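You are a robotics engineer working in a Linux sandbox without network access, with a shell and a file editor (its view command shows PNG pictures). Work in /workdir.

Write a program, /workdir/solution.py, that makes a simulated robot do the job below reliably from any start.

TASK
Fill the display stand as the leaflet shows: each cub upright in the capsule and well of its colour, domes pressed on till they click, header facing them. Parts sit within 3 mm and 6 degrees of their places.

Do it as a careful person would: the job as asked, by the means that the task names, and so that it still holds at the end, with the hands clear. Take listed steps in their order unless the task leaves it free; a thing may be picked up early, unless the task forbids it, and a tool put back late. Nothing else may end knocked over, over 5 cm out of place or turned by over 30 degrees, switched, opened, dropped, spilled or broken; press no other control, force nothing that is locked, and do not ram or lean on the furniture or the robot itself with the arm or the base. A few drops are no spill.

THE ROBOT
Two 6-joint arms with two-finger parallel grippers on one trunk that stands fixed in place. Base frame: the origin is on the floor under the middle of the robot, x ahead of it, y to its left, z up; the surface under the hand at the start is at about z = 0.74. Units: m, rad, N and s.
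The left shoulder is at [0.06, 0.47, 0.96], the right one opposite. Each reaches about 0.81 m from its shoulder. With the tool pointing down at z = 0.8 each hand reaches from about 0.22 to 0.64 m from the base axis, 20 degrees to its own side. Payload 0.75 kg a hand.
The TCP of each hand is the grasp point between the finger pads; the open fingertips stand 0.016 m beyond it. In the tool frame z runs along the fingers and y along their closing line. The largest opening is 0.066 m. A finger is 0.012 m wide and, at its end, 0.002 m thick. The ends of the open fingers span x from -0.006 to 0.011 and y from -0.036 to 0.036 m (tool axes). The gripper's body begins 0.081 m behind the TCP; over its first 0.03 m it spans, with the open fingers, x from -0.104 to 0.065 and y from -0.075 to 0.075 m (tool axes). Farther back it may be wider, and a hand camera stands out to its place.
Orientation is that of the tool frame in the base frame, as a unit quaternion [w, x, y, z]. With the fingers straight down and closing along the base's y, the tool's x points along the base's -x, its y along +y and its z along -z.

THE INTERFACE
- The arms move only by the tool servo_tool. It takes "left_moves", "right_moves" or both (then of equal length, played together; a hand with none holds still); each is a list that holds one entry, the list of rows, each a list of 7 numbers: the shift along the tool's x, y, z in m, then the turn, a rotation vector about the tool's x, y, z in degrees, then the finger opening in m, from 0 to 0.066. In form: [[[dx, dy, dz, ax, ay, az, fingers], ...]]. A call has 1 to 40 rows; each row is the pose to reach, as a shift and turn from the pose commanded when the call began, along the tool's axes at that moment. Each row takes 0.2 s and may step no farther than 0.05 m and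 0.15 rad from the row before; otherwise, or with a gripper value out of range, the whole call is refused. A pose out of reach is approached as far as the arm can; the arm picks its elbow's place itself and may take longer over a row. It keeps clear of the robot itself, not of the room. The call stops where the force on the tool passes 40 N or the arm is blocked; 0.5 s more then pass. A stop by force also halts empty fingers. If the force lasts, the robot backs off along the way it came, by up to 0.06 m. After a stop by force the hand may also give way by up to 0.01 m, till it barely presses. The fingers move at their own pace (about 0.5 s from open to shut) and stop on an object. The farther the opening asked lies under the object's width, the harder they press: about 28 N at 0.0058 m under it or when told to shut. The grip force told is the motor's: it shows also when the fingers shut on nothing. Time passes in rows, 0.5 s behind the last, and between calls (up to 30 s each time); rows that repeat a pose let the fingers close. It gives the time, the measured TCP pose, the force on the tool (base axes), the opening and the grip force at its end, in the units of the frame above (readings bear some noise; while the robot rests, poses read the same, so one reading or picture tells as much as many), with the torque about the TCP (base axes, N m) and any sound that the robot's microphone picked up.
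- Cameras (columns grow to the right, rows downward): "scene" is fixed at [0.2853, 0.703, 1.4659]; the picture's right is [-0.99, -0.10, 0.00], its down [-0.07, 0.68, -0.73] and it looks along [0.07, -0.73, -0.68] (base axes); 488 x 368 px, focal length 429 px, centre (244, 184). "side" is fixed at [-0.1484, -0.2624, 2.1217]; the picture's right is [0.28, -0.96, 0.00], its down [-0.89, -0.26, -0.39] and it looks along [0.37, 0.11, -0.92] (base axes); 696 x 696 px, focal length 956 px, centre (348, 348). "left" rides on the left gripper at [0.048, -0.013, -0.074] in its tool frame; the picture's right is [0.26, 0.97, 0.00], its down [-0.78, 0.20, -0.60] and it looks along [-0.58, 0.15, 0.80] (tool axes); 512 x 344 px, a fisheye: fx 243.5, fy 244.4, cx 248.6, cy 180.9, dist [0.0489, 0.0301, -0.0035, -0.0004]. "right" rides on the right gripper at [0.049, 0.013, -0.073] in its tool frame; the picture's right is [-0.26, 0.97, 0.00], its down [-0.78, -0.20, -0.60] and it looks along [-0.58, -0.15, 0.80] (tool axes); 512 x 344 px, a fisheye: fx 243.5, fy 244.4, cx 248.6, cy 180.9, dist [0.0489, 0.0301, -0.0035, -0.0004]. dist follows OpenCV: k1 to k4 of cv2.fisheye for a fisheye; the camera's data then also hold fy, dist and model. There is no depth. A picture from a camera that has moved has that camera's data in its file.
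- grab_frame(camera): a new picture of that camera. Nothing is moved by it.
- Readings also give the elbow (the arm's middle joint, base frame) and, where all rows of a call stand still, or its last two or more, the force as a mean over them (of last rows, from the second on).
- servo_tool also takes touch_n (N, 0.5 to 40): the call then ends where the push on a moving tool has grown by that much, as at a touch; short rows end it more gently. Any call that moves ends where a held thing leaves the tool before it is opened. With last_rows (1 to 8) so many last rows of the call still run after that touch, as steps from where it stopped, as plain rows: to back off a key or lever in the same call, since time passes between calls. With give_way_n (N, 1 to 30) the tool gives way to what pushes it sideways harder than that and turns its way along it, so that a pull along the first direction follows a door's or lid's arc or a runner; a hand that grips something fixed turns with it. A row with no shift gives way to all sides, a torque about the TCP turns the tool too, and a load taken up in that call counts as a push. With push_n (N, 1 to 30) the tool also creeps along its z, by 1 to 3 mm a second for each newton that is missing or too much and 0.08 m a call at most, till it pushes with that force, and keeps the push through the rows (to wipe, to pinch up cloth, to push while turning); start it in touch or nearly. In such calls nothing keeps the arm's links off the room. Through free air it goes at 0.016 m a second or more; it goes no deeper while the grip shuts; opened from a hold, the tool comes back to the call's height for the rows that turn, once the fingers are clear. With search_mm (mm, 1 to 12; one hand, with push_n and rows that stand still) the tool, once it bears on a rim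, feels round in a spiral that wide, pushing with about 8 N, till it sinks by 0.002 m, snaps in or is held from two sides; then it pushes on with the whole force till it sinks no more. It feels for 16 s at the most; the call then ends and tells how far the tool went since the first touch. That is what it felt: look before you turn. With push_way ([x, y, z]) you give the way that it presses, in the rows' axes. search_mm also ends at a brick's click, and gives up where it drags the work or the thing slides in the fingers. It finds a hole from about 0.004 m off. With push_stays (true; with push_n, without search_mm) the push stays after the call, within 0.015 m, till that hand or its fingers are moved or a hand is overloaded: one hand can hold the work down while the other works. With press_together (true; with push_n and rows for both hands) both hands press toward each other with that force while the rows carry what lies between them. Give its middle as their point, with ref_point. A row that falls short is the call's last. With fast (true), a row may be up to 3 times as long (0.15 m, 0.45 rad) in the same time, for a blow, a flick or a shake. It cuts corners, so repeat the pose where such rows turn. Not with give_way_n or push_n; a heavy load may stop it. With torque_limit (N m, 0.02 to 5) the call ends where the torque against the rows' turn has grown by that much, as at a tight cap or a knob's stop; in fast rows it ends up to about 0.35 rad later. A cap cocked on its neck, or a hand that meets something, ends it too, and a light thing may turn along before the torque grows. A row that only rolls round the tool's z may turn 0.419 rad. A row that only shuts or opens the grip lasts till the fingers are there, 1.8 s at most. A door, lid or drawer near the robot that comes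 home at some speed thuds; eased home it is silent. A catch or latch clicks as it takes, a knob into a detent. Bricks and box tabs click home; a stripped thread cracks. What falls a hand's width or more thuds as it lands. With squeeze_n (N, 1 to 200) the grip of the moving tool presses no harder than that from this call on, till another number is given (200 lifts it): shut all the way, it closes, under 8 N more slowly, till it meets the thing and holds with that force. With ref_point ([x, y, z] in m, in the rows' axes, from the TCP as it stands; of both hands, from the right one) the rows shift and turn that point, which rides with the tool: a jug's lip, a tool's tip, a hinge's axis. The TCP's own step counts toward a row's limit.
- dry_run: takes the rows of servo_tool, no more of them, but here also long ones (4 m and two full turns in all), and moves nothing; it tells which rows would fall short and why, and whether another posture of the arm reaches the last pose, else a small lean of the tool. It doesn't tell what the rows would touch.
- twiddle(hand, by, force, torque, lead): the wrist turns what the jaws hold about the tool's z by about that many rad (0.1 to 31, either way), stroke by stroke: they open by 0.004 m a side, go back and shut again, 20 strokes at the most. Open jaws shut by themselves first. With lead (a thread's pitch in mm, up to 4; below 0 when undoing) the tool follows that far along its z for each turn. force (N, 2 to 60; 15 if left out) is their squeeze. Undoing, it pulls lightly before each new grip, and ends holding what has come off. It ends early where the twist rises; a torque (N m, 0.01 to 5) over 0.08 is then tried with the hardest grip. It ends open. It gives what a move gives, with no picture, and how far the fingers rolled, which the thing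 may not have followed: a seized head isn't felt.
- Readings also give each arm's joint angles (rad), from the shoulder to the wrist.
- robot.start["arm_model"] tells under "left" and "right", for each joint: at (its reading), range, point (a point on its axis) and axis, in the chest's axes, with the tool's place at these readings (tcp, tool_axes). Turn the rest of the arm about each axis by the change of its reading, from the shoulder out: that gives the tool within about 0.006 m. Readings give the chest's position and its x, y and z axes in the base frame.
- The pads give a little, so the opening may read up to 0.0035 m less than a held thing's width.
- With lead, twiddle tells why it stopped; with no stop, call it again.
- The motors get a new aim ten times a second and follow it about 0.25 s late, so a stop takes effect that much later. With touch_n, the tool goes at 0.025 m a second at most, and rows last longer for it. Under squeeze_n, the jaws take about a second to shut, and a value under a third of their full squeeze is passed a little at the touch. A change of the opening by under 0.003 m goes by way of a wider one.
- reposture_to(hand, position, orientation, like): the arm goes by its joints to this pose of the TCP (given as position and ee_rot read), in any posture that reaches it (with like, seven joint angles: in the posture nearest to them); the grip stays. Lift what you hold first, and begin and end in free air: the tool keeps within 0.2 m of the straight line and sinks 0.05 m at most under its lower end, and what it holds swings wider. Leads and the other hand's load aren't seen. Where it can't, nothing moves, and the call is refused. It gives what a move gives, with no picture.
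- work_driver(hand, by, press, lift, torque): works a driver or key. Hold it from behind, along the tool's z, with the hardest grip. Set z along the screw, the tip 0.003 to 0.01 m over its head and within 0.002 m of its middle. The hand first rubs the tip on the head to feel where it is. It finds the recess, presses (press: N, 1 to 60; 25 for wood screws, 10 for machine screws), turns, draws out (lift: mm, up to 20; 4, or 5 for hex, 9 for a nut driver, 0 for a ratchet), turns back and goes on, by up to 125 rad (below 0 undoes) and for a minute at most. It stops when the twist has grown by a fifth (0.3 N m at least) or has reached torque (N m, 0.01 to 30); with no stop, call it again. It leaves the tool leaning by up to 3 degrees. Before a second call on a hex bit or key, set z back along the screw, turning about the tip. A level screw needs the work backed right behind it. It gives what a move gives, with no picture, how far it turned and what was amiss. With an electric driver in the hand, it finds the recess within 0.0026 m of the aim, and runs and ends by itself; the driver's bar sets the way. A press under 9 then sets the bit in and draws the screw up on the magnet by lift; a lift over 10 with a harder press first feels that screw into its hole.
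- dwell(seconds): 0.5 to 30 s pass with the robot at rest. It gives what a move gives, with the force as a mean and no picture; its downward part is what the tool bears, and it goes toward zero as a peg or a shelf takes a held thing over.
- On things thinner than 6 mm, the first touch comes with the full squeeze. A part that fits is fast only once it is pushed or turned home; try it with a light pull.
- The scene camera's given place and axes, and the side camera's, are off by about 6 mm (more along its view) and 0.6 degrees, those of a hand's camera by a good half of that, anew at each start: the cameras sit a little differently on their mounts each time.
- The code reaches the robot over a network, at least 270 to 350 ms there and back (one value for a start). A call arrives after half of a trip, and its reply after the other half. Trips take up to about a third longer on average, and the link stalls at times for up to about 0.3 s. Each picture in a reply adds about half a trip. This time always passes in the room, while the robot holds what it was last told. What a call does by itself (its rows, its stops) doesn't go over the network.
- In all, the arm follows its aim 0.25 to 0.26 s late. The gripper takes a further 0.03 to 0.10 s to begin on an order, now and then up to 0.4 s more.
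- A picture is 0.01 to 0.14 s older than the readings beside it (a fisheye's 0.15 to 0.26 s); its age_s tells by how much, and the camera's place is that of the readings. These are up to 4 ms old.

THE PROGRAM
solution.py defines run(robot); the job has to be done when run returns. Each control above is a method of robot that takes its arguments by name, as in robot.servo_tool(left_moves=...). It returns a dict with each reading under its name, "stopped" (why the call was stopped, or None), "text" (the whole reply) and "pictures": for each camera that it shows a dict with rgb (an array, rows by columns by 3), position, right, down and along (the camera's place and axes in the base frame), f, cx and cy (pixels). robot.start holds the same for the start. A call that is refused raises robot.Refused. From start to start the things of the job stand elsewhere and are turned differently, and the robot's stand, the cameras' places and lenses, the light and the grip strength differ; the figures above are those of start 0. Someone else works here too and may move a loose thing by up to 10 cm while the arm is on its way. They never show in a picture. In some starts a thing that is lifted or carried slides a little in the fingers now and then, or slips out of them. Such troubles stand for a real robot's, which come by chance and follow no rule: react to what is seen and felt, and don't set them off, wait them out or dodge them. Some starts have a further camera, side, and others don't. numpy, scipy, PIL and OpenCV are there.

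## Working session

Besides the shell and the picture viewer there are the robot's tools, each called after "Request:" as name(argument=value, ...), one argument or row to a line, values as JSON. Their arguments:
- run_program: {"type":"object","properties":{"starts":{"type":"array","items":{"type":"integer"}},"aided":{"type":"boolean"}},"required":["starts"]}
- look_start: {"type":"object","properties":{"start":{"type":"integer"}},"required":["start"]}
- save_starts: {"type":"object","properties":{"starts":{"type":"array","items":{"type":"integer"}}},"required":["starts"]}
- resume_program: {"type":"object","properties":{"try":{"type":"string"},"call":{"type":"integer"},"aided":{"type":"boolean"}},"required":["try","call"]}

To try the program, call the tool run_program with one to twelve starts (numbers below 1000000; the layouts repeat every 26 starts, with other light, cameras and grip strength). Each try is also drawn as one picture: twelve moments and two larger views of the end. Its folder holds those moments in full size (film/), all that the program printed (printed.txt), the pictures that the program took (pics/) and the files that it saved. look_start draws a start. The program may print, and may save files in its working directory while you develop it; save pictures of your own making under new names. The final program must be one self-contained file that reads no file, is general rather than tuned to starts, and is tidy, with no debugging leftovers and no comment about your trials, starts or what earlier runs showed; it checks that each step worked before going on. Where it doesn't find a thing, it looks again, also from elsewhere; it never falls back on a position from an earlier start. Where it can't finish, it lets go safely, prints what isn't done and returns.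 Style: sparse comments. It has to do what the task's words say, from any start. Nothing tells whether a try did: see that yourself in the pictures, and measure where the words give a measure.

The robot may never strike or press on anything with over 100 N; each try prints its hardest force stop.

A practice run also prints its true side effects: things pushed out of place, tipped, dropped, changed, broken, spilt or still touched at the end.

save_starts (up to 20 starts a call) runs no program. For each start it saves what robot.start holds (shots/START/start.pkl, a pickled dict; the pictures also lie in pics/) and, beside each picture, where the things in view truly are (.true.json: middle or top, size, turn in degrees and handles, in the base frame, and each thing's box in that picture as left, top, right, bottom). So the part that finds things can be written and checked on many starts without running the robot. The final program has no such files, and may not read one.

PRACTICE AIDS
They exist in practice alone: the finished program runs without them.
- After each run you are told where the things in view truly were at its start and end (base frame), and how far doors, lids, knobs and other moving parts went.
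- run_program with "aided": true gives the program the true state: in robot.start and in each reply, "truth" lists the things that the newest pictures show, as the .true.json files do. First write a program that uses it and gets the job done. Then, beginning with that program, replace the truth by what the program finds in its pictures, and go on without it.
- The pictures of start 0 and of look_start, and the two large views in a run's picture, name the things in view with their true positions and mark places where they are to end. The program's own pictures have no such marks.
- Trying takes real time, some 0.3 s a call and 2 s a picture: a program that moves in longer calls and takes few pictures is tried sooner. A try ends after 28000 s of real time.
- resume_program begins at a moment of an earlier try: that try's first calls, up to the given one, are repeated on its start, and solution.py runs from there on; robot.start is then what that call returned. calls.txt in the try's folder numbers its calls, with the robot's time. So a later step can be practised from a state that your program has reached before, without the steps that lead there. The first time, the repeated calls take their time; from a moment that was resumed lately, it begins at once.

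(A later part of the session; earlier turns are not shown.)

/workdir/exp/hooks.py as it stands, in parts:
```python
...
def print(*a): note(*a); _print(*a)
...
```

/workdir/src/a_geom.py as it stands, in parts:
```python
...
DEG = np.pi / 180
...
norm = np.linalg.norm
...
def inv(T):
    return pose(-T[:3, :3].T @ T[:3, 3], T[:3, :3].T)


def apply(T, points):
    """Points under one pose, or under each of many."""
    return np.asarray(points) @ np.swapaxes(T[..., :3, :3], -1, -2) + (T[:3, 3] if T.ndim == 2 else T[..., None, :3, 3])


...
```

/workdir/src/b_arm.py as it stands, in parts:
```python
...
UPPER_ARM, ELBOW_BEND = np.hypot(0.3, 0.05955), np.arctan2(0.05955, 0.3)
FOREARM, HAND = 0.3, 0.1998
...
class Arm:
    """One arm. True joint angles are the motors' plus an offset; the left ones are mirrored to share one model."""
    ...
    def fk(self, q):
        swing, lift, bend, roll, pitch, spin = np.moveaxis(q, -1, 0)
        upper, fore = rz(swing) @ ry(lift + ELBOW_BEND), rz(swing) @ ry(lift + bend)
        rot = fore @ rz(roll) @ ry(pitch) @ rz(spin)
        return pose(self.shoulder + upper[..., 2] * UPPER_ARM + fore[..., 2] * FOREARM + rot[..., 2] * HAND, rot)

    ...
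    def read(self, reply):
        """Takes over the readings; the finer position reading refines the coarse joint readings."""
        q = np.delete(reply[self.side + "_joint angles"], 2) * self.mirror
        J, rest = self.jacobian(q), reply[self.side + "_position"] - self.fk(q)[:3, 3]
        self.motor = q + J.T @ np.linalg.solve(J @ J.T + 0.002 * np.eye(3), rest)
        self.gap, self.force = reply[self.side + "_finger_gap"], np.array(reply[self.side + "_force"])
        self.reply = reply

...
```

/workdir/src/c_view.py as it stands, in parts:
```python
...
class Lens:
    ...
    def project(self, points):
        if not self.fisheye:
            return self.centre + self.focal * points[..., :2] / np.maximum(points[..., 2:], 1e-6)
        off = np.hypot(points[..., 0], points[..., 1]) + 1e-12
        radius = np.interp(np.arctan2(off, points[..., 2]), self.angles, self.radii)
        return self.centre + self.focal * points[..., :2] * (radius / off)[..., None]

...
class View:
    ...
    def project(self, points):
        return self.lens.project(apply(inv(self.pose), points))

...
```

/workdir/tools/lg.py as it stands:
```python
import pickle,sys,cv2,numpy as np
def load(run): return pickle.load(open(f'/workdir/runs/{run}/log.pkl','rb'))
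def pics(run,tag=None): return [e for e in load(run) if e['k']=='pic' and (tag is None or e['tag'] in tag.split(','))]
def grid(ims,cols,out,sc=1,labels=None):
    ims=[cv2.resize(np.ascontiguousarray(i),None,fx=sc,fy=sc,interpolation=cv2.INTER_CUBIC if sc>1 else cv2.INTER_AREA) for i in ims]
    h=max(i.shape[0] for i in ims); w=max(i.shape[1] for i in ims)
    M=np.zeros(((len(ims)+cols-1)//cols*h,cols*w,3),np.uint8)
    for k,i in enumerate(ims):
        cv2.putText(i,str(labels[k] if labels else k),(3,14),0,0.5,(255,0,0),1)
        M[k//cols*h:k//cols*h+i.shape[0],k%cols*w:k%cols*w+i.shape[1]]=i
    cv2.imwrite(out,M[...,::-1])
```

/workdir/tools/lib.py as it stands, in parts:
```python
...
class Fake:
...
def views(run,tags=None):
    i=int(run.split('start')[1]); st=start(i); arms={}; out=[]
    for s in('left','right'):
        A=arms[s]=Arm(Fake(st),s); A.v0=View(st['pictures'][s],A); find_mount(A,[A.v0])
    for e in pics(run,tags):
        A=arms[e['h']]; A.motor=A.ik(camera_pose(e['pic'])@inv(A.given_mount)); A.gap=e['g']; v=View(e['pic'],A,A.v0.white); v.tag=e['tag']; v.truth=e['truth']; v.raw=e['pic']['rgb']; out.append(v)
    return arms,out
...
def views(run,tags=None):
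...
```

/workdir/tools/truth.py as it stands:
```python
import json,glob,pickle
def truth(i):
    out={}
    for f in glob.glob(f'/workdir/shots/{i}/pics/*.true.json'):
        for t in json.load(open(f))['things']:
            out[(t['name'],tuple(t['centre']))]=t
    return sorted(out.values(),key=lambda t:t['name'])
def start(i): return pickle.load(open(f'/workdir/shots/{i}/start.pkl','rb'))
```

```bash
cd /workdir && export OMP_NUM_THREADS=1; cat > tools/moves.py <<'EOF'
# moves.py RUN..: true moves of things that are not held, and shifts of held things in the hand
exec(open('/workdir/tools/lib.py').read())
for pre in sys.argv[1:]:
  for run in sorted(r.split('/')[-1] for r in glob.glob('/workdir/runs/'+pre+'*')):
    L=load(run); print(run); last={}; A={s:Arm(Fake(L[0]['start']),s) for s in('left','right')}; inh=None
    for e in L:
        if e['k']!='pic' or not e['truth']: continue
        tcp=A[e['h']].fk(e['q']+e['off']); held=None if e['held'] is None else e['state'][e['held']]
        for t in e['truth']:
            if not any(w in t['name'] for w in('cub','capsule','insert','display stand','card')): continue
            c=np.array(t['centre']); P=last.setdefault(t['name'],[])
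            if held and held[0] in t['name'] and held[1] in t['name'] and 'tray' not in t['name'] and norm(c-tcp[:3,3])<(.12 if held[0]=='card' else .04):
                x=apply(inv(tcp),c)*1000
                if inh is not None and norm(x-inh)>3.5: print('  ',e['n'],e['tag'],'in hand',t['name'],(x-inh).round(1),'tilt',t['tilt'],'gap %.1f'%(e['g']*1000))
                inh=x
                if P: P.pop(int(np.argmin([norm(c-p) for p in P])))
                P.append(c); continue
            if P:
                k=int(np.argmin([norm(c-p) for p in P]))
                if norm(c-P[k])>.004:
                    if t['name']=='capsule dome' and len(P)<3: P.append(c); continue
                    print('  ',e['n'],e['tag'],'moved',t['name'],((c-P[k])*1000).round(),'tilt',t['tilt'],'tcp dist %.0f'%(norm(P[k]-tcp[:3,3])*1000)); P[k]=c
            else: P.append(c)
        if not held: inh=None
EOF
python3 tools/moves.py 015 016 | cut -c1-110
```

```text
015_start18
   42 pick moved well insert [46. 72.  0.] tilt 0 tcp dist 64
   72 check in hand pink capsule cup [ 4.6 17.1  0.6] tilt 3 gap 47.0
   78 put moved pink capsule cup [-2. -2. -8.] tilt 0 tcp dist 18
   92 check in hand blue capsule cup [ 2.8 14.8 -1.3] tilt 7 gap 45.8
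   98 put moved blue capsule cup [-1. -1. -5.] tilt 0 tcp dist 18
   111 check in hand yellow capsule cup [  6.5 -14.1   0.5] tilt 4 gap 47.2
   117 put moved yellow capsule cup [-4. -1. -4.] tilt 0 tcp dist 23
   133 check in hand pink cub [7.7 6.1 5.6] tilt 3 gap 19.2
   141 put moved pink capsule cup [-6.  0.  0.] tilt 0 tcp dist 67
   141 put moved pink cub [-4.  1.  0.] tilt 0 tcp dist 56
   159 put moved blue capsule cup [5. 8. 0.] tilt 0 tcp dist 38
   159 put moved blue cub [ 2.  5. -8.] tilt 12 tcp dist 21
   174 check in hand yellow cub [ -2.3 -14.8   3.9] tilt 3 gap 18.7
   180 put moved yellow cub [ -1. -10.  -7.] tilt 30 tcp dist 21
   194 check in hand capsule dome [ 3.9 -6.3 -0.4] tilt 4 gap 47.8
   194 check moved capsule dome [ 121. -173.  -85.] tilt 0 tcp dist 8
   196 check moved capsule dome [ 132. -199.  -41.] tilt 0 tcp dist 8
   198 check moved pink capsule cup [2. 4. 0.] tilt 1 tcp dist 35
   198 check moved pink cub [2. 4. 0.] tilt 1 tcp dist 26
   198 check moved capsule dome [ 130. -204.  -31.] tilt 0 tcp dist 9
   200 put moved capsule dome [-113.  226.   17.] tilt 95 tcp dist 240
   200 put moved capsule dome [ 113. -226.  -17.] tilt 0 tcp dist 29
   202 put moved capsule dome [-113.  226.   17.] tilt 95 tcp dist 249
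   202 put moved capsule dome [ 113. -226.  -17.] tilt 0 tcp dist 61
   204 pick moved capsule dome [-113.  226.   17.] tilt 95 tcp dist 309
   204 pick moved capsule dome [ 113. -226.  -17.] tilt 0 tcp dist 371
   206 pick moved capsule dome [-113.  226.   17.] tilt 95 tcp dist 304
   206 pick moved capsule dome [ 113. -226.  -17.] tilt 0 tcp dist 365
   209 pick moved capsule dome [-113.  226.   17.] tilt 95 tcp dist 299
   209 pick moved capsule dome [ 113. -226.  -17.] tilt 0 tcp dist 359
   211 put moved capsule dome [-113.  226.   17.] tilt 95 tcp dist 297
   211 put moved capsule dome [ 113. -226.  -17.] tilt 0 tcp dist 353
   213 check moved capsule dome [-113.  226.   17.] tilt 95 tcp dist 176
   213 check in hand capsule dome [-9.9 -6.5 -1.5] tilt 3 gap 48.8
   213 check moved capsule dome [ 114. -114.  -86.] tilt 0 tcp dist 10
   215 check moved capsule dome [-113.  226.   17.] tilt 95 tcp dist 179
   215 check moved capsule dome [ 124. -136.  -35.] tilt 0 tcp dist 10
   217 check moved capsule dome [-113.  226.   17.] tilt 95 tcp dist 178
   217 check moved capsule dome [ 123. -139.  -29.] tilt 0 tcp dist 11
   219 put moved capsule dome [-113.  226.   17.] tilt 95 tcp dist 178
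   219 put moved capsule dome [-11. -89.  10.] tilt 0 tcp dist 95
   219 put moved capsule dome [ 124. -137.  -27.] tilt 0 tcp dist 10
   221 put moved capsule dome [-113.  226.   17.] tilt 95 tcp dist 187
   221 put moved capsule dome [-12. -89.  10.] tilt 0 tcp dist 110
   221 put moved capsule dome [ 125. -137.  -27.] tilt 0 tcp dist 43
   224 pick moved capsule dome [-113.  226.   17.] tilt 95 tcp dist 65
   224 pick moved capsule dome [-12. -89.  10.] tilt 0 tcp dist 270
   224 pick moved capsule dome [ 125. -137.  -27.] tilt 0 tcp dist 200
   226 pick moved capsule dome [-113.  226.   17.] tilt 95 tcp dist 5
   226 pick moved capsule dome [-12. -89.  10.] tilt 0 tcp dist 251
   226 pick moved capsule dome [ 125. -136.  -27.] tilt 0 tcp dist 184
   229 pick moved capsule dome [-113.  225.   17.] tilt 95 tcp dist 8
   229 pick moved capsule dome [-12. -89.  10.] tilt 0 tcp dist 246
   231 put moved capsule dome [-115.  219.   15.] tilt 95 tcp dist 35
   231 put moved capsule dome [-12. -89.  10.] tilt 0 tcp dist 249
   234 check moved capsule dome [-114.  223.  -20.] tilt 95 tcp dist 116
   234 check moved capsule dome [-12. -89.  10.] tilt 0 tcp dist 190
   234 check in hand capsule dome [12.2 -9.9  1.9] tilt 1 gap 47.5
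   236 check moved capsule dome [ -1. 171. -60.] tilt 95 tcp dist 42
   236 check moved capsule dome [-12. -89.  10.] tilt 0 tcp dist 180
   238 check moved capsule dome [  9. 170. -19.] tilt 95 tcp dist 17
   238 check moved capsule dome [-12. -89.  10.] tilt 0 tcp dist 179
   240 put moved capsule dome [ 10. 169. -11.] tilt 95 tcp dist 16
   240 put moved capsule dome [-12. -89.  10.] tilt 0 tcp dist 179
   240 put moved capsule dome [  4. -78.   0.] tilt 0 tcp dist 91
   242 put moved yellow capsule cup [-5. -2.  0.] tilt 0 tcp dist 66
   242 put moved yellow cub [-5. -1.  0.] tilt 31 tcp dist 55
   242 put moved capsule dome [  8. 167. -10.] tilt 95 tcp dist 44
   242 put moved capsule dome [-12. -89.  10.] tilt 0 tcp dist 185
   242 put moved capsule dome [ -2. -81.   0.] tilt 0 tcp dist 98
016_start15
   52 check in hand well insert [-3.3  5.7  0.1] tilt 1 gap 53.0
   72 check in hand pink capsule cup [-1.3  3.7 -0.6] tilt 1 gap 46.8
   78 put moved pink capsule cup [ 0.  0. -7.] tilt 0 tcp dist 10
   91 check in hand blue capsule cup [-2.8  3.9 -1.7] tilt 1 gap 46.5
   101 pick moved yellow capsule cup [  8. -54.   0.] tilt 0 tcp dist 61
   106 pick moved capsule dome [22.  5.  0.] tilt 0 tcp dist 139
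   106 pick moved capsule tray [30.  7.  0.] tilt 0 tcp dist 139
   108 put in hand yellow capsule cup [-0.3  0.3  8.1] tilt 35 gap 1.8
   110 check in hand yellow capsule cup [-4.1  0.9 -1. ] tilt 35 gap 1.7
   114 check moved well insert [-3. -3. -1.] tilt 0 tcp dist 81
   114 check in hand yellow capsule cup [-0.3 -0.3 -5.7] tilt 42 gap 2.3
   116 put moved yellow capsule cup [ 5.  5. -5.] tilt 53 tcp dist 24
   130 check in hand pink cub [3.1 1.6 1.3] tilt 1 gap 23.7
   136 put moved yellow capsule cup [11.  1. -8.] tilt 0 tcp dist 139
   138 put moved display stand [-4. -1.  0.] tilt 0 tcp dist 104
   138 put moved pink capsule cup [-6.  2. 43.] tilt 1 tcp dist 70
   138 put moved pink cub [-2.  3. 42.] tilt 1 tcp dist 59
   138 put moved blue capsule cup [-4.  2. -1.] tilt 0 tcp dist 100
   141 pick moved pink capsule cup [186. -81. -10.] tilt 32 tcp dist 190
   141 pick moved pink cub [176. -75. -14.] tilt 58 tcp dist 191
   143 pick moved pink capsule cup [-12. -20. -19.] tilt 32 tcp dist 23
   143 pick moved pink cub [-10. -18. -19.] tilt 58 tcp dist 18
   143 pick moved blue cub [ 2.  1. -7.] tilt 82 tcp dist 52
   146 pick moved pink capsule cup [-13.  13. -22.] tilt 36 tcp dist 33
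   146 pick moved pink cub [-14.  12. -23.] tilt 61 tcp dist 23
   146 pick moved blue cub [9. 9. 0.] tilt 82 tcp dist 44
   148 put moved pink capsule cup [-5.  2. -6.] tilt 0 tcp dist 55
   148 put moved pink cub [-5.  1. 32.] tilt 61 tcp dist 47
   150 check moved pink cub [-144.    6.   27.] tilt 64 tcp dist 151
   152 check moved pink cub [-10.  13. -28.] tilt 61 tcp dist 19
   154 check moved pink cub [  8.  -1. -11.] tilt 61 tcp dist 10
   154 check moved blue capsule cup [0. 0. 4.] tilt 21 tcp dist 33
   156 put moved pink cub [-1. -8. -6.] tilt 59 tcp dist 13
   156 put moved blue capsule cup [ 0.  0. -4.] tilt 0 tcp dist 26
   170 check in hand yellow cub [-1.2  3.9  1.8] tilt 3 gap 19.8
   196 put moved capsule dome [ 0.  0. -4.] tilt 0 tcp dist 9
   202 pick moved capsule dome [-9.  0.  0.] tilt 0 tcp dist 13
   210 check in hand capsule dome [-4.3 -1.6 -2.5] tilt 1 gap 47.8
   212 check moved capsule dome [ -5.  65. -54.] tilt 0 tcp dist 27
   214 check moved capsule dome [ -5.  64. -23.] tilt 0 tcp dist 11
   216 put moved capsule dome [ -1.  65. -10.] tilt 0 tcp dist 5
   216 put moved capsule dome [  1. -65.  10.] tilt 0 tcp dist 70
   218 put moved capsule dome [ -1.  65. -10.] tilt 0 tcp dist 47
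   218 put moved capsule dome [  1. -65.  10.] tilt 0 tcp dist 89
   220 pick moved capsule dome [ -1.  65. -10.] tilt 0 tcp dist 423
   220 pick moved capsule dome [  1. -65.  10.] tilt 0 tcp dist 488
   222 pick moved capsule dome [ -1.  65. -10.] tilt 0 tcp dist 429
   222 pick moved capsule dome [  1. -65.  10.] tilt 0 tcp dist 493
   225 pick moved capsule dome [ -1.  65. -10.] tilt 0 tcp dist 428
   225 pick moved capsule dome [  1. -65.  10.] tilt 0 tcp dist 492
   227 put moved capsule dome [ -1.  65. -10.] tilt 0 tcp dist 429
   227 put moved capsule dome [  1. -65.  10.] tilt 0 tcp dist 494
   230 check moved capsule dome [ -1.  65. -10.] tilt 0 tcp dist 84
   230 check moved capsule dome [  1. -65.  10.] tilt 0 tcp dist 147
   230 check in hand capsule dome [ 4.7  4.3 -0.8] tilt 0 gap 47.6
   232 check moved capsule dome [ -1. 144. -49.] tilt 0 tcp dist 26
   232 check moved capsule dome [  1. -65.  10.] tilt 0 tcp dist 130
   234 check moved capsule dome [  2. 133. -24.] tilt 0 tcp dist 9
   234 check moved capsule dome [  1. -65.  10.] tilt 0 tcp dist 127
   236 put moved capsule dome [ -2. 134. -11.] tilt 0 tcp dist 9
   236 put moved capsule dome [  1. -65.  10.] tilt 0 tcp dist 128
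   236 put moved capsule dome [  0. -68.   1.] tilt 0 tcp dist 62
   238 put moved capsule dome [ -1. 133. -11.] tilt 0 tcp dist 46
   238 put moved capsule dome [  1. -65.  10.] tilt 0 tcp dist 143
   238 put moved capsule dome [  0. -68.   1.] tilt 0 tcp dist 81
016_start2
   61 pick moved capsule dome [-28.  53.   0.] tilt 0 tcp dist 220
   61 pick moved capsule dome [ 28. -53.   0.] tilt 0 tcp dist 231
   63 pick moved capsule dome [-28.  53.   0.] tilt 0 tcp dist 219
   63 pick moved capsule dome [ 28. -53.   0.] tilt 0 tcp dist 229
   66 pick moved capsule dome [-28.  53.   0.] tilt 0 tcp dist 215
   66 pick moved capsule dome [ 28. -53.   0.] tilt 0 tcp dist 226
   68 put moved capsule dome [-28.  53.   0.] tilt 0 tcp dist 222
   68 put moved capsule dome [ 28. -53.   0.] tilt 0 tcp dist 234
   70 check in hand pink capsule cup [-0.1 -3.6 -0.7] tilt 1 gap 47.0
   70 check moved capsule dome [-28.  53.   0.] tilt 0 tcp dist 384
   70 check moved capsule dome [ 28. -53.   0.] tilt 0 tcp dist 330
   72 check moved capsule dome [-28.  53.   0.] tilt 0 tcp dist 385
   72 check moved capsule dome [ 28. -53.   0.] tilt 0 tcp dist 330
   74 check moved well insert [-3. -2. -4.] tilt 0 tcp dist 72
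   74 check moved capsule dome [-28.  53.   0.] tilt 0 tcp dist 383
   74 check moved capsule dome [ 28. -53.   0.] tilt 0 tcp dist 328
   76 put moved capsule dome [-28.  53.   0.] tilt 0 tcp dist 384
   76 put moved capsule dome [ 28. -53.   0.] tilt 0 tcp dist 329
   78 put moved capsule dome [-28.  53.   0.] tilt 0 tcp dist 386
   78 put moved capsule dome [ 28. -53.   0.] tilt 0 tcp dist 332
   80 pick moved capsule dome [-28.  53.   0.] tilt 0 tcp dist 104
   80 pick moved capsule dome [ 28. -53.   0.] tilt 0 tcp dist 92
   82 pick moved capsule dome [-28.  53.   0.] tilt 0 tcp dist 92
   82 pick moved capsule dome [ 28. -53.   0.] tilt 0 tcp dist 80
   85 pick moved capsule dome [-28.  53.   0.] tilt 0 tcp dist 90
   85 pick moved capsule dome [ 28. -53.   0.] tilt 0 tcp dist 78
   87 put moved capsule dome [-28.  53.   0.] tilt 0 tcp dist 109
   87 put moved capsule dome [ 28. -53.   0.] tilt 0 tcp dist 98
   90 check in hand blue capsule cup [-5.5 -1.9 -0.9] tilt 1 gap 46.4
   90 check moved capsule dome [-28.  53.   0.] tilt 0 tcp dist 315
   90 check moved capsule dome [ 28. -53.   0.] tilt 0 tcp dist 263
   92 check moved capsule dome [-28.  53.   0.] tilt 0 tcp dist 315
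   92 check moved capsule dome [ 28. -53.   0.] tilt 0 tcp dist 261
   94 check moved capsule dome [-28.  53.   0.] tilt 0 tcp dist 314
   94 check moved capsule dome [ 28. -53.   0.] tilt 0 tcp dist 259
   96 put moved capsule dome [-28.  53.   0.] tilt 0 tcp dist 314
   96 put moved capsule dome [ 28. -53.   0.] tilt 0 tcp dist 259
   98 put moved capsule dome [-28.  53.   0.] tilt 0 tcp dist 312
   98 put moved capsule dome [ 28. -53.   0.] tilt 0 tcp dist 257
   100 pick moved capsule dome [-28.  53.   0.] tilt 0 tcp dist 247
   100 pick moved capsule dome [ 28. -53.   0.] tilt 0 tcp dist 221
   102 pick moved capsule dome [-28.  53.   0.] tilt 0 tcp dist 247
   102 pick moved capsule dome [ 28. -53.   0.] tilt 0 tcp dist 222
   105 pick moved capsule dome [-28.  53.   0.] tilt 0 tcp dist 237
   105 pick moved capsule dome [ 28. -53.   0.] tilt 0 tcp dist 211
   107 put moved capsule dome [-28.  53.   0.] tilt 0 tcp dist 239
   107 put moved capsule dome [ 28. -53.   0.] tilt 0 tcp dist 214
   109 check in hand yellow capsule cup [-4.   0.9  0. ] tilt 1 gap 45.9
   109 check moved capsule dome [-28.  53.   0.] tilt 0 tcp dist 248
   109 check moved capsule dome [ 28. -53.   0.] tilt 0 tcp dist 198
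   111 check moved capsule dome [-28.  53.   0.] tilt 0 tcp dist 243
   111 check moved capsule dome [ 28. -53.   0.] tilt 0 tcp dist 190
   113 check moved capsule dome [-28.  53.   0.] tilt 0 tcp dist 242
   113 check moved capsule dome [ 28. -53.   0.] tilt 0 tcp dist 189
   115 put moved yellow capsule cup [-2. -3. -6.] tilt 0 tcp dist 14
   115 put moved capsule dome [-28.  53.   0.] tilt 0 tcp dist 242
   115 put moved capsule dome [ 28. -53.   0.] tilt 0 tcp dist 189
   117 put moved capsule dome [-28.  53.   0.] tilt 0 tcp dist 245
   117 put moved capsule dome [ 28. -53.   0.] tilt 0 tcp dist 194
   120 pick moved capsule dome [-28.  53.   0.] tilt 0 tcp dist 481
   120 pick moved capsule dome [ 28. -53.   0.] tilt 0 tcp dist 422
   122 pick moved capsule dome [-28.  53.   0.] tilt 0 tcp dist 478
   122 pick moved capsule dome [ 28. -53.   0.] tilt 0 tcp dist 418
   125 pick moved capsule dome [-28.  53.   0.] tilt 0 tcp dist 476
   125 pick moved capsule dome [ 28. -53.   0.] tilt 0 tcp dist 416
   127 put moved capsule dome [-28.  53.   0.] tilt 0 tcp dist 483
   127 put moved capsule dome [ 28. -53.   0.] tilt 0 tcp dist 424
   129 check in hand pink cub [1.8 7.2 1.7] tilt 2 gap 19.1
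   129 check moved capsule dome [-28.  53.   0.] tilt 0 tcp dist 399
   129 check moved capsule dome [ 28. -53.   0.] tilt 0 tcp dist 345
   131 check moved capsule dome [-28.  53.   0.] tilt 0 tcp dist 396
   131 check moved capsule dome [ 28. -53.   0.] tilt 0 tcp dist 342
   133 check moved capsule dome [-28.  53.   0.] tilt 0 tcp dist 394
   133 check moved capsule dome [ 28. -53.   0.] tilt 0 tcp dist 339
   135 put moved capsule dome [-28.  53.   0.] tilt 0 tcp dist 393
   135 put moved capsule dome [ 28. -53.   0.] tilt 0 tcp dist 339
   137 put moved capsule dome [-28.  53.   0.] tilt 0 tcp dist 403
   137 put moved capsule dome [ 28. -53.   0.] tilt 0 tcp dist 350
   139 pick moved capsule dome [-28.  53.   0.] tilt 0 tcp dist 577
   139 pick moved capsule dome [ 28. -53.   0.] tilt 0 tcp dist 520
   141 pick moved capsule dome [-28.  53.   0.] tilt 0 tcp dist 583
   141 pick moved capsule dome [ 28. -53.   0.] tilt 0 tcp dist 525
   144 pick moved capsule dome [-28.  53.   0.] tilt 0 tcp dist 582
   144 pick moved capsule dome [ 28. -53.   0.] tilt 0 tcp dist 525
   146 put moved capsule dome [-28.  53.   0.] tilt 0 tcp dist 585
   146 put moved capsule dome [ 28. -53.   0.] tilt 0 tcp dist 529
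   148 check in hand blue cub [-3.5  3.9  1.4] tilt 3 gap 20.3
   148 check moved capsule dome [-28.  53.   0.] tilt 0 tcp dist 338
   148 check moved capsule dome [ 28. -53.   0.] tilt 0 tcp dist 285
   150 check moved capsule dome [-28.  53.   0.] tilt 0 tcp dist 330
   150 check moved capsule dome [ 28. -53.   0.] tilt 0 tcp dist 276
   152 check moved capsule dome [-28.  53.   0.] tilt 0 tcp dist 330
   152 check moved capsule dome [ 28. -53.   0.] tilt 0 tcp dist 276
   154 put moved capsule dome [-28.  53.   0.] tilt 0 tcp dist 330
   154 put moved capsule dome [ 28. -53.   0.] tilt 0 tcp dist 276
   156 put moved capsule dome [-28.  53.   0.] tilt 0 tcp dist 336
   156 put moved capsule dome [ 28. -53.   0.] tilt 0 tcp dist 283
   159 pick moved capsule dome [-28.  53.   0.] tilt 0 tcp dist 594
   159 pick moved capsule dome [ 28. -53.   0.] tilt 0 tcp dist 535
   161 pick moved capsule dome [-28.  53.   0.] tilt 0 tcp dist 596
   161 pick moved capsule dome [ 28. -53.   0.] tilt 0 tcp dist 536
   164 pick moved capsule dome [-28.  53.   0.] tilt 0 tcp dist 597
   164 pick moved capsule dome [ 28. -53.   0.] tilt 0 tcp dist 538
   166 put moved capsule dome [-28.  53.   0.] tilt 0 tcp dist 601
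   166 put moved capsule dome [ 28. -53.   0.] tilt 0 tcp dist 542
   168 check in hand yellow cub [6.9 0.3 0.4] tilt 1 gap 19.7
   168 check moved capsule dome [-28.  53.   0.] tilt 0 tcp dist 474
   168 check moved capsule dome [ 28. -53.   0.] tilt 0 tcp dist 415
   170 check moved capsule dome [-28.  53.   0.] tilt 0 tcp dist 468
   170 check moved capsule dome [ 28. -53.   0.] tilt 0 tcp dist 408
   172 check moved capsule dome [-28.  53.   0.] tilt 0 tcp dist 472
   172 check moved capsule dome [ 28. -53.   0.] tilt 0 tcp dist 412
   174 put moved capsule dome [-28.  53.   0.] tilt 0 tcp dist 473
   174 put moved capsule dome [ 28. -53.   0.] tilt 0 tcp dist 413
   176 put moved capsule dome [-28.  53.   0.] tilt 0 tcp dist 476
   176 put moved capsule dome [ 28. -53.   0.] tilt 0 tcp dist 417
   179 pick moved capsule dome [-28.  53.   0.] tilt 0 tcp dist 466
   179 pick moved capsule dome [ 28. -53.   0.] tilt 0 tcp dist 407
   181 pick moved capsule dome [-28.  53.   0.] tilt 0 tcp dist 468
   181 pick moved capsule dome [ 28. -53.   0.] tilt 0 tcp dist 408
   184 pick moved capsule dome [-28.  53.   0.] tilt 0 tcp dist 468
   184 pick moved capsule dome [ 28. -53.   0.] tilt 0 tcp dist 409
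   186 put moved capsule dome [-28.  53.   0.] tilt 0 tcp dist 472
   186 put moved capsule dome [ 28. -53.   0.] tilt 0 tcp dist 413
   189 check in hand yellow cub [1.3 3.5 0.1] tilt 1 gap 24.6
   189 check moved capsule dome [-28.  53.   0.] tilt 0 tcp dist 264
   189 check moved capsule dome [ 28. -53.   0.] tilt 0 tcp dist 213
   191 check moved capsule dome [-28.  53.   0.] tilt 0 tcp dist 253
   191 check moved capsule dome [ 28. -53.   0.] tilt 0 tcp dist 199
   193 check moved capsule dome [-28.  53.   0.] tilt 0 tcp dist 249
   193 check moved capsule dome [ 28. -53.   0.] tilt 0 tcp dist 195
   195 put moved capsule dome [-28.  53.   0.] tilt 0 tcp dist 249
   195 put moved capsule dome [ 28. -53.   0.] tilt 0 tcp dist 195
   197 put moved capsule dome [-28.  53.   0.] tilt 0 tcp dist 255
   197 put moved capsule dome [ 28. -53.   0.] tilt 0 tcp dist 203
   199 pick moved capsule dome [-28.  53.   0.] tilt 0 tcp dist 270
   199 pick moved capsule dome [ 28. -53.   0.] tilt 0 tcp dist 225
   201 pick moved capsule dome [-28.  53.   0.] tilt 0 tcp dist 269
   201 pick moved capsule dome [ 28. -53.   0.] tilt 0 tcp dist 223
   204 pick moved capsule dome [-28.  53.   0.] tilt 0 tcp dist 271
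   204 pick moved capsule dome [ 28. -53.   0.] tilt 0 tcp dist 225
   206 put moved capsule dome [-28.  53.   0.] tilt 0 tcp dist 274
   206 put moved capsule dome [ 28. -53.   0.] tilt 0 tcp dist 229
   208 check in hand capsule dome [ 3.  -4.  -1.1] tilt 1 gap 49.1
   208 check moved capsule dome [-28.  53.   0.] tilt 0 tcp dist 386
   208 check moved capsule dome [ 28. -53.   0.] tilt 0 tcp dist 332
   210 check moved capsule dome [-28.  53.   0.] tilt 0 tcp dist 384
   210 check moved capsule dome [ 28. -53.   0.] tilt 0 tcp dist 330
   212 check moved capsule dome [-28.  53.   0.] tilt 0 tcp dist 384
   212 check moved capsule dome [ 28. -53.   0.] tilt 0 tcp dist 329
   214 put moved capsule dome [-28.  53.   0.] tilt 0 tcp dist 384
   214 put moved capsule dome [ 28. -53.   0.] tilt 0 tcp dist 329
   216 put moved capsule dome [-28.  53.   0.] tilt 0 tcp dist 388
   216 put moved capsule dome [ 28. -53.   0.] tilt 0 tcp dist 334
   218 pick moved capsule dome [-28.  53.   0.] tilt 0 tcp dist 163
   218 pick moved capsule dome [ 28. -53.   0.] tilt 0 tcp dist 113
   220 pick moved capsule dome [-28.  53.   0.] tilt 0 tcp dist 173
   220 pick moved capsule dome [ 28. -53.   0.] tilt 0 tcp dist 122
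   223 pick moved capsule dome [-25.  62.   0.] tilt 0 tcp dist 179
   223 pick moved capsule dome [ 27. -54.   0.] tilt 0 tcp dist 122
   223 pick moved capsule tray [ 2. 10.  0.] tilt 0 tcp dist 101
   225 put moved capsule dome [-27.  54.   0.] tilt 0 tcp dist 182
   225 put moved capsule dome [ 27. -54.   0.] tilt 0 tcp dist 132
   228 check moved capsule dome [-27.  54.   0.] tilt 0 tcp dist 307
   228 check moved capsule dome [ 27. -54.   0.] tilt 0 tcp dist 253
   230 check moved capsule dome [-27.  54.   0.] tilt 0 tcp dist 305
   230 check moved capsule dome [ 27. -54.   0.] tilt 0 tcp dist 251
   232 check moved capsule dome [-27.  54.   0.] tilt 0 tcp dist 306
   232 check moved capsule dome [ 27. -54.   0.] tilt 0 tcp dist 252
   234 put moved blue cub [-8. -3. -2.] tilt 28 tcp dist 26
   234 put moved capsule dome [-27.  54.   0.] tilt 0 tcp dist 305
   234 put moved capsule dome [ 27. -54.   0.] tilt 0 tcp dist 251
   236 put moved blue cub [ 4.  2. -3.] tilt 55 tcp dist 57
   236 put moved capsule dome [-27.  54.   0.] tilt 0 tcp dist 313
   236 put moved capsule dome [ 27. -54.   0.] tilt 0 tcp dist 259
   239 pick moved capsule dome [-27.  54.   0.] tilt 0 tcp dist 52
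   239 pick moved capsule dome [ 27. -54.   0.] tilt 0 tcp dist 79
   241 pick moved capsule dome [-27.  54.   0.] tilt 0 tcp dist 10
   241 pick moved capsule dome [ 27. -54.   0.] tilt 0 tcp dist 53
   244 pick moved capsule dome [-27.  54.   0.] tilt 0 tcp dist 10
   246 put moved capsule dome [-28.  52.  -1.] tilt 0 tcp dist 48
   249 check moved capsule dome [-27.  51. -44.] tilt 0 tcp dist 232
   249 check in hand capsule dome [-4.5 -3.1 -0.8] tilt 0 gap 48.3
   251 check moved capsule dome [-26. 137. -43.] tilt 0 tcp dist 30
   253 check moved capsule dome [-21. 136.  -8.] tilt 0 tcp dist 4
   255 put moved capsule dome [-24. 133.   1.] tilt 0 tcp dist 4
   255 put moved capsule dome [  23. -133.   -1.] tilt 0 tcp dist 136
   257 put moved capsule dome [-23. 133.   1.] tilt 0 tcp dist 45
   257 put moved capsule dome [  23. -133.   -1.] tilt 0 tcp dist 143
016_start24
   173 put moved blue cub [ 1.  3. -3.] tilt 1 tcp dist 18
   216 put moved yellow cub [ 0. -8. -2.] tilt 25 tcp dist 54
   228 check in hand capsule dome [ 3.4 -0.3  3.3] tilt 1 gap 47.7
   228 check moved capsule dome [ 162. -169.  -74.] tilt 0 tcp dist 11
   230 check moved capsule dome [ 161. -172.  -43.] tilt 0 tcp dist 12
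   232 check moved pink cub [ 4. -1. -1.] tilt 1 tcp dist 20
   232 check moved capsule dome [ 161. -173.  -34.] tilt 0 tcp dist 11
   234 put moved capsule dome [-162.  173.   33.] tilt 0 tcp dist 235
   234 put moved capsule dome [ 162. -173.  -33.] tilt 0 tcp dist 11
   236 put moved capsule dome [-162.  173.   33.] tilt 0 tcp dist 244
   236 put moved capsule dome [ 162. -173.  -33.] tilt 0 tcp dist 44
   239 pick moved capsule dome [-162.  173.   33.] tilt 0 tcp dist 54
   239 pick moved capsule dome [ 162. -173.  -33.] tilt 0 tcp dist 233
   241 pick moved capsule dome [-162.  173.   33.] tilt 0 tcp dist 14
   241 pick moved capsule dome [ 162. -173.  -33.] tilt 0 tcp dist 238
   244 pick moved capsule dome [-162.  173.   33.] tilt 0 tcp dist 6
   246 put moved capsule dome [-162.  172.   33.] tilt 0 tcp dist 44
   248 check moved capsule dome [-161.  174.   -6.] tilt 0 tcp dist 192
   250 check moved capsule dome [ -1.  74. -36.] tilt 0 tcp dist 21
   252 check moved capsule dome [ -2.  68. -10.] tilt 0 tcp dist 5
   254 put moved capsule dome [-3. 69.  0.] tilt 0 tcp dist 6
   254 put moved capsule dome [  2. -69.   0.] tilt 0 tcp dist 70
   256 put moved capsule dome [-2. 69.  0.] tilt 0 tcp dist 43
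   256 put moved capsule dome [  2. -69.   0.] tilt 0 tcp dist 86
   258 pick moved capsule dome [-2. 69.  0.] tilt 0 tcp dist 373
   258 pick moved capsule dome [  2. -69.   0.] tilt 0 tcp dist 442
   260 pick moved capsule dome [-2. 69.  0.] tilt 0 tcp dist 379
   260 pick moved capsule dome [  2. -69.   0.] tilt 0 tcp dist 447
   263 pick moved capsule dome [-2. 69.  0.] tilt 0 tcp dist 382
   263 pick moved capsule dome [  2. -69.   0.] tilt 0 tcp dist 451
   265 put moved capsule dome [-2. 69.  0.] tilt 0 tcp dist 383
   265 put moved capsule dome [  2. -69.   0.] tilt 0 tcp dist 451
   268 check moved capsule dome [-2. 69.  0.] tilt 0 tcp dist 89
   268 check moved capsule dome [  2. -69.   0.] tilt 0 tcp dist 152
   268 check in hand capsule dome [4.2 4.9 0.7] tilt 1 gap 48.9
   270 check moved capsule dome [ -6. 140. -42.] tilt 0 tcp dist 23
   270 check moved capsule dome [  2. -69.   0.] tilt 0 tcp dist 141
   272 check moved yellow cub [1. 4. 0.] tilt 16 tcp dist 16
   272 check moved capsule dome [ -5. 136. -14.] tilt 0 tcp dist 10
   272 check moved capsule dome [  2. -69.   0.] tilt 0 tcp dist 139
   274 put moved yellow cub [ 0. -4.  0.] tilt 27 tcp dist 16
   274 put moved capsule dome [ -4. 135.   0.] tilt 0 tcp dist 6
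   274 put moved capsule dome [  2. -69.   0.] tilt 0 tcp dist 139
   274 put moved capsule dome [  2. -67.   0.] tilt 0 tcp dist 70
   276 put moved capsule dome [ -4. 136.   0.] tilt 0 tcp dist 45
   276 put moved capsule dome [  2. -69.   0.] tilt 0 tcp dist 150
   276 put moved capsule dome [  2. -67.   0.] tilt 0 tcp dist 86
```

```bash
cd /workdir && export OMP_NUM_THREADS=1; cat > v/fr9.py <<'EOF'
exec(open('/workdir/tools/lib.py').read())
R=[]
for r,run in enumerate(['016_start2','016_start24','016_start15','015_start18']):
    L=load(run); A=Arm(Fake(L[0]['start']),'right'); prev={}
    for e in L:
        if e['k']!='send' or not e['ok']: continue
        if e['who'][-2]=='nudge' or 'nudge' in e['who']:
            q=e['q']; T=A.fk(q); w=T[:3,3]-T[:3,2]*HAND-A.shoulder; d=norm(w[:2]); el=UPPER_ARM*np.sin(q[1]+ELBOW_BEND); tip=norm((T[:3,3]-T[:3,2]*.12-A.shoulder)[:2])
            if T[2,3]>.775: R.append((r,e['h']=='left',d,el,tip,*(e['c']-q)/DEG,*(q-e['q0'])/DEG))
R=np.array(R); print(len(R))
for j in range(6):
    for s in(1,-1):
        m=(s*R[:,11+j]>.5); X=np.c_[np.ones(m.sum()),R[m,4]-.45,R[m,3]-.15]; y=R[m,5+j]
        if m.sum()<8: print(j+1,s,m.sum(),y.mean() if m.any() else ''); continue
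        c=least_squares(lambda c:X@c-y,np.zeros(3),loss='soft_l1',f_scale=.1).x; e=X@c-y
        print('J%d %+d n%3d'%(j+1,s,m.sum()),c,'mad %.2f'%(1.48*np.median(abs(e))),'by run',np.array([np.median(-e[(R[m,0]==r)&(R[m,1]==h)]) if ((R[m,0]==r)&(R[m,1]==h)).any() else 9 for r in range(4) for h in(0,1)]).round(2))
EOF
python3 v/fr9.py; python3 -c "
import sys;sys.path.insert(0,'tools')
from truth import truth
print([int(t['yaw']) for i in range(26) for t in truth(i) if t['name']=='header card'])
print([(i,t['name'],t['tilt']) for i in range(40) for t in truth(i) if t.get('tilt',0)>5 and any(w in t['name'] for w in('cub','capsule','insert'))])"
```

```text
146
J1 +1 n 17 [-0.396 -6.958 12.952] mad 0.14 by run [-0.03 -0.1  -0.14  0.08 -0.07  0.61  9.    9.  ]
1 -1 2 -0.44218557839428113
J2 +1 n 70 [-0.219 -5.486  7.404] mad 0.23 by run [-0.16  0.22  0.04  0.09 -0.18  0.07  9.    9.  ]
J2 -1 n 68 [-0.997 -1.947 -4.359] mad 0.18 by run [-0.13  0.17  0.07 -0.   -0.07  0.22  9.    9.  ]
J3 +1 n 50 [ -1.468 -12.636  32.913] mad 0.36 by run [ 0.24 -0.73 -0.   -0.15 -0.01  0.34  9.    9.  ]
J3 -1 n 24 [-0.411  4.129  2.192] mad 0.41 by run [ 0.15 -0.28  0.    0.16  0.04 -0.03  9.    9.  ]
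J4 +1 n 34 [  1.337   6.022 -15.903] mad 0.53 by run [ 0.01  0.21 -0.12 -0.1  -0.9   0.12  9.    9.  ]
J4 -1 n 52 [-0.054  1.659 -1.537] mad 0.35 by run [-0.    0.29 -0.    0.18 -0.09 -1.5   9.    9.  ]
J5 +1 n 70 [-0.422 -4.217  3.259] mad 0.26 by run [-0.07  0.19  0.03 -0.02  0.05 -0.74  9.    9.  ]
J5 -1 n 74 [-1.179 -6.692 11.127] mad 0.32 by run [-0.09  0.36 -0.07  0.22 -0.08 -0.14  9.    9.  ]
J6 +1 n 59 [ 0.48   0.698 -3.059] mad 0.31 by run [-0.09 -0.12 -0.02  0.07  0.1   1.28  9.    9.  ]
J6 -1 n 44 [-0.56  -2.289  4.357] mad 0.35 by run [-0.04 -0.12  0.03  0.22  0.16 -0.11  9.    9.  ]
[-64, -86, -79, -106, -102, -61, -86, -95, -112, -120, -91, -90, -102, -77, -91, -103, -74, -92, -79, -105, -112, -87, -100, -102, -81, -88]
[(0, 'yellow cub', 83), (26, 'yellow cub', 83)]
```

```bash
cd /workdir && export OMP_NUM_THREADS=1; cat > v/fr9.py <<'EOF'
exec(open('/workdir/tools/lib.py').read())
R=[[] for j in range(6)]
for r,run in enumerate(['016_start2','016_start24','016_start15']):
    L=load(run); A=Arm(Fake(L[0]['start']),'right'); last={}
    for e in L:
        if e['k']!='send': continue
        q=e['q']; T=A.fk(q); d=norm((T[:3,3]-T[:3,2]*HAND-A.shoulder)[:2])
        if 'nudge' not in e['who']:
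            if 'grip' not in e['who']: last={}
            continue
        for j in range(6):
            m=(q-e['q0'])[j]/DEG; lead=(e['c']-q)[j]/DEG
            if abs(m)>.25 and T[2,3]>.76:
                if j in last and last[j][0]*m<0: R[j].append((r,d,np.sign(m)*(lead-last[j][1])))
                last[j]=(m,lead)
for j in range(6):
    a=np.array(R[j]); print('J%d'%(j+1),len(a),end=' ')
    if len(a)>3:
        for lo,hi in((0,.35),(.35,.45),(.45,.52),(.52,.7)):
            b=a[(a[:,1]>lo)&(a[:,1]<=hi),2]
            if len(b): print('| d<%.2f n%d'%(hi,len(b)),np.percentile(b,[20,50,80]).round(2),end=' ')
    print()
EOF
python3 v/fr9.py
```

```text
J1 7 | d<0.35 n1 [0.48 0.48 0.48] | d<0.45 n1 [0.67 0.67 0.67] | d<0.52 n2 [0.57 0.58 0.58] | d<0.70 n3 [0.49 0.54 0.55] 
J2 66 | d<0.35 n5 [0.83 1.17 1.32] | d<0.45 n13 [1.3  1.4  1.55] | d<0.52 n17 [1.52 1.8  1.91] | d<0.70 n31 [1.6  1.82 2.07] 
J3 35 | d<0.35 n5 [0.53 0.62 0.87] | d<0.45 n5 [0.71 0.88 0.95] | d<0.52 n7 [0.42 0.63 0.71] | d<0.70 n18 [0.59 0.79 1.2 ] 
J4 45 | d<0.35 n3 [-0.21 -0.15  0.03] | d<0.45 n10 [-0.12  0.13  0.32] | d<0.52 n13 [0.07 0.15 0.43] | d<0.70 n19 [-0.08  0.04  0.29] 
J5 65 | d<0.35 n5 [0.13 0.18 0.32] | d<0.45 n13 [-0.05  0.14  0.27] | d<0.52 n16 [-0.08  0.06  0.26] | d<0.70 n31 [-0.17  0.1   0.39] 
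J6 50 | d<0.35 n5 [0.36 0.51 0.58] | d<0.45 n11 [0.28 0.43 0.7 ] | d<0.52 n13 [0.42 0.62 0.97] | d<0.70 n21 [0.17 0.35 0.57] 
```

```bash
cd /workdir && export OMP_NUM_THREADS=1
cat > v/domefit2.py <<'EOF'
exec(open('/workdir/tools/lib.py').read())
ims=[]
L=load('016_start24'); arms,V=views('016_start24'); P=[e for e in L if e['k']=='pic']
for e,v in zip(P,V):
    if e['n'] in(220,230,241,250):
        v.arm.offset=e['off']; c=v.project(v.arm.fk(v.motor+v.arm.offset)[:3,3]); rgb=cv2.getRectSubPix(v.rgb,(200,200),tuple(c.tolist()))
        light=rgb.mean(-1); tint=((rgb[...,1]+rgb[...,2])/2-rgb[...,0])/(light+.1)
        D=-np.log(norm((rgb-[.72,.8,.81]),axis=-1)+.03)
        ch=rgb/(light[...,None]+.1); ch=ch-ch.mean(-1,keepdims=True); D2=-np.log(norm(ch-[-.05,.02,.03],axis=-1)+.03)
        for a in(rgb*170,tint*1200+100,D*60+50,D2*70):
            a=np.clip(a,0,255).astype(np.uint8); a=a if a.ndim==3 else np.dstack([a]*3); ims.append(cv2.resize(a,None,fx=1.6,fy=1.6))
grid(ims,4,'v/a.png',1,['']*len(ims))
EOF
python3 v/domefit2.py
```

```text
(no output)
```

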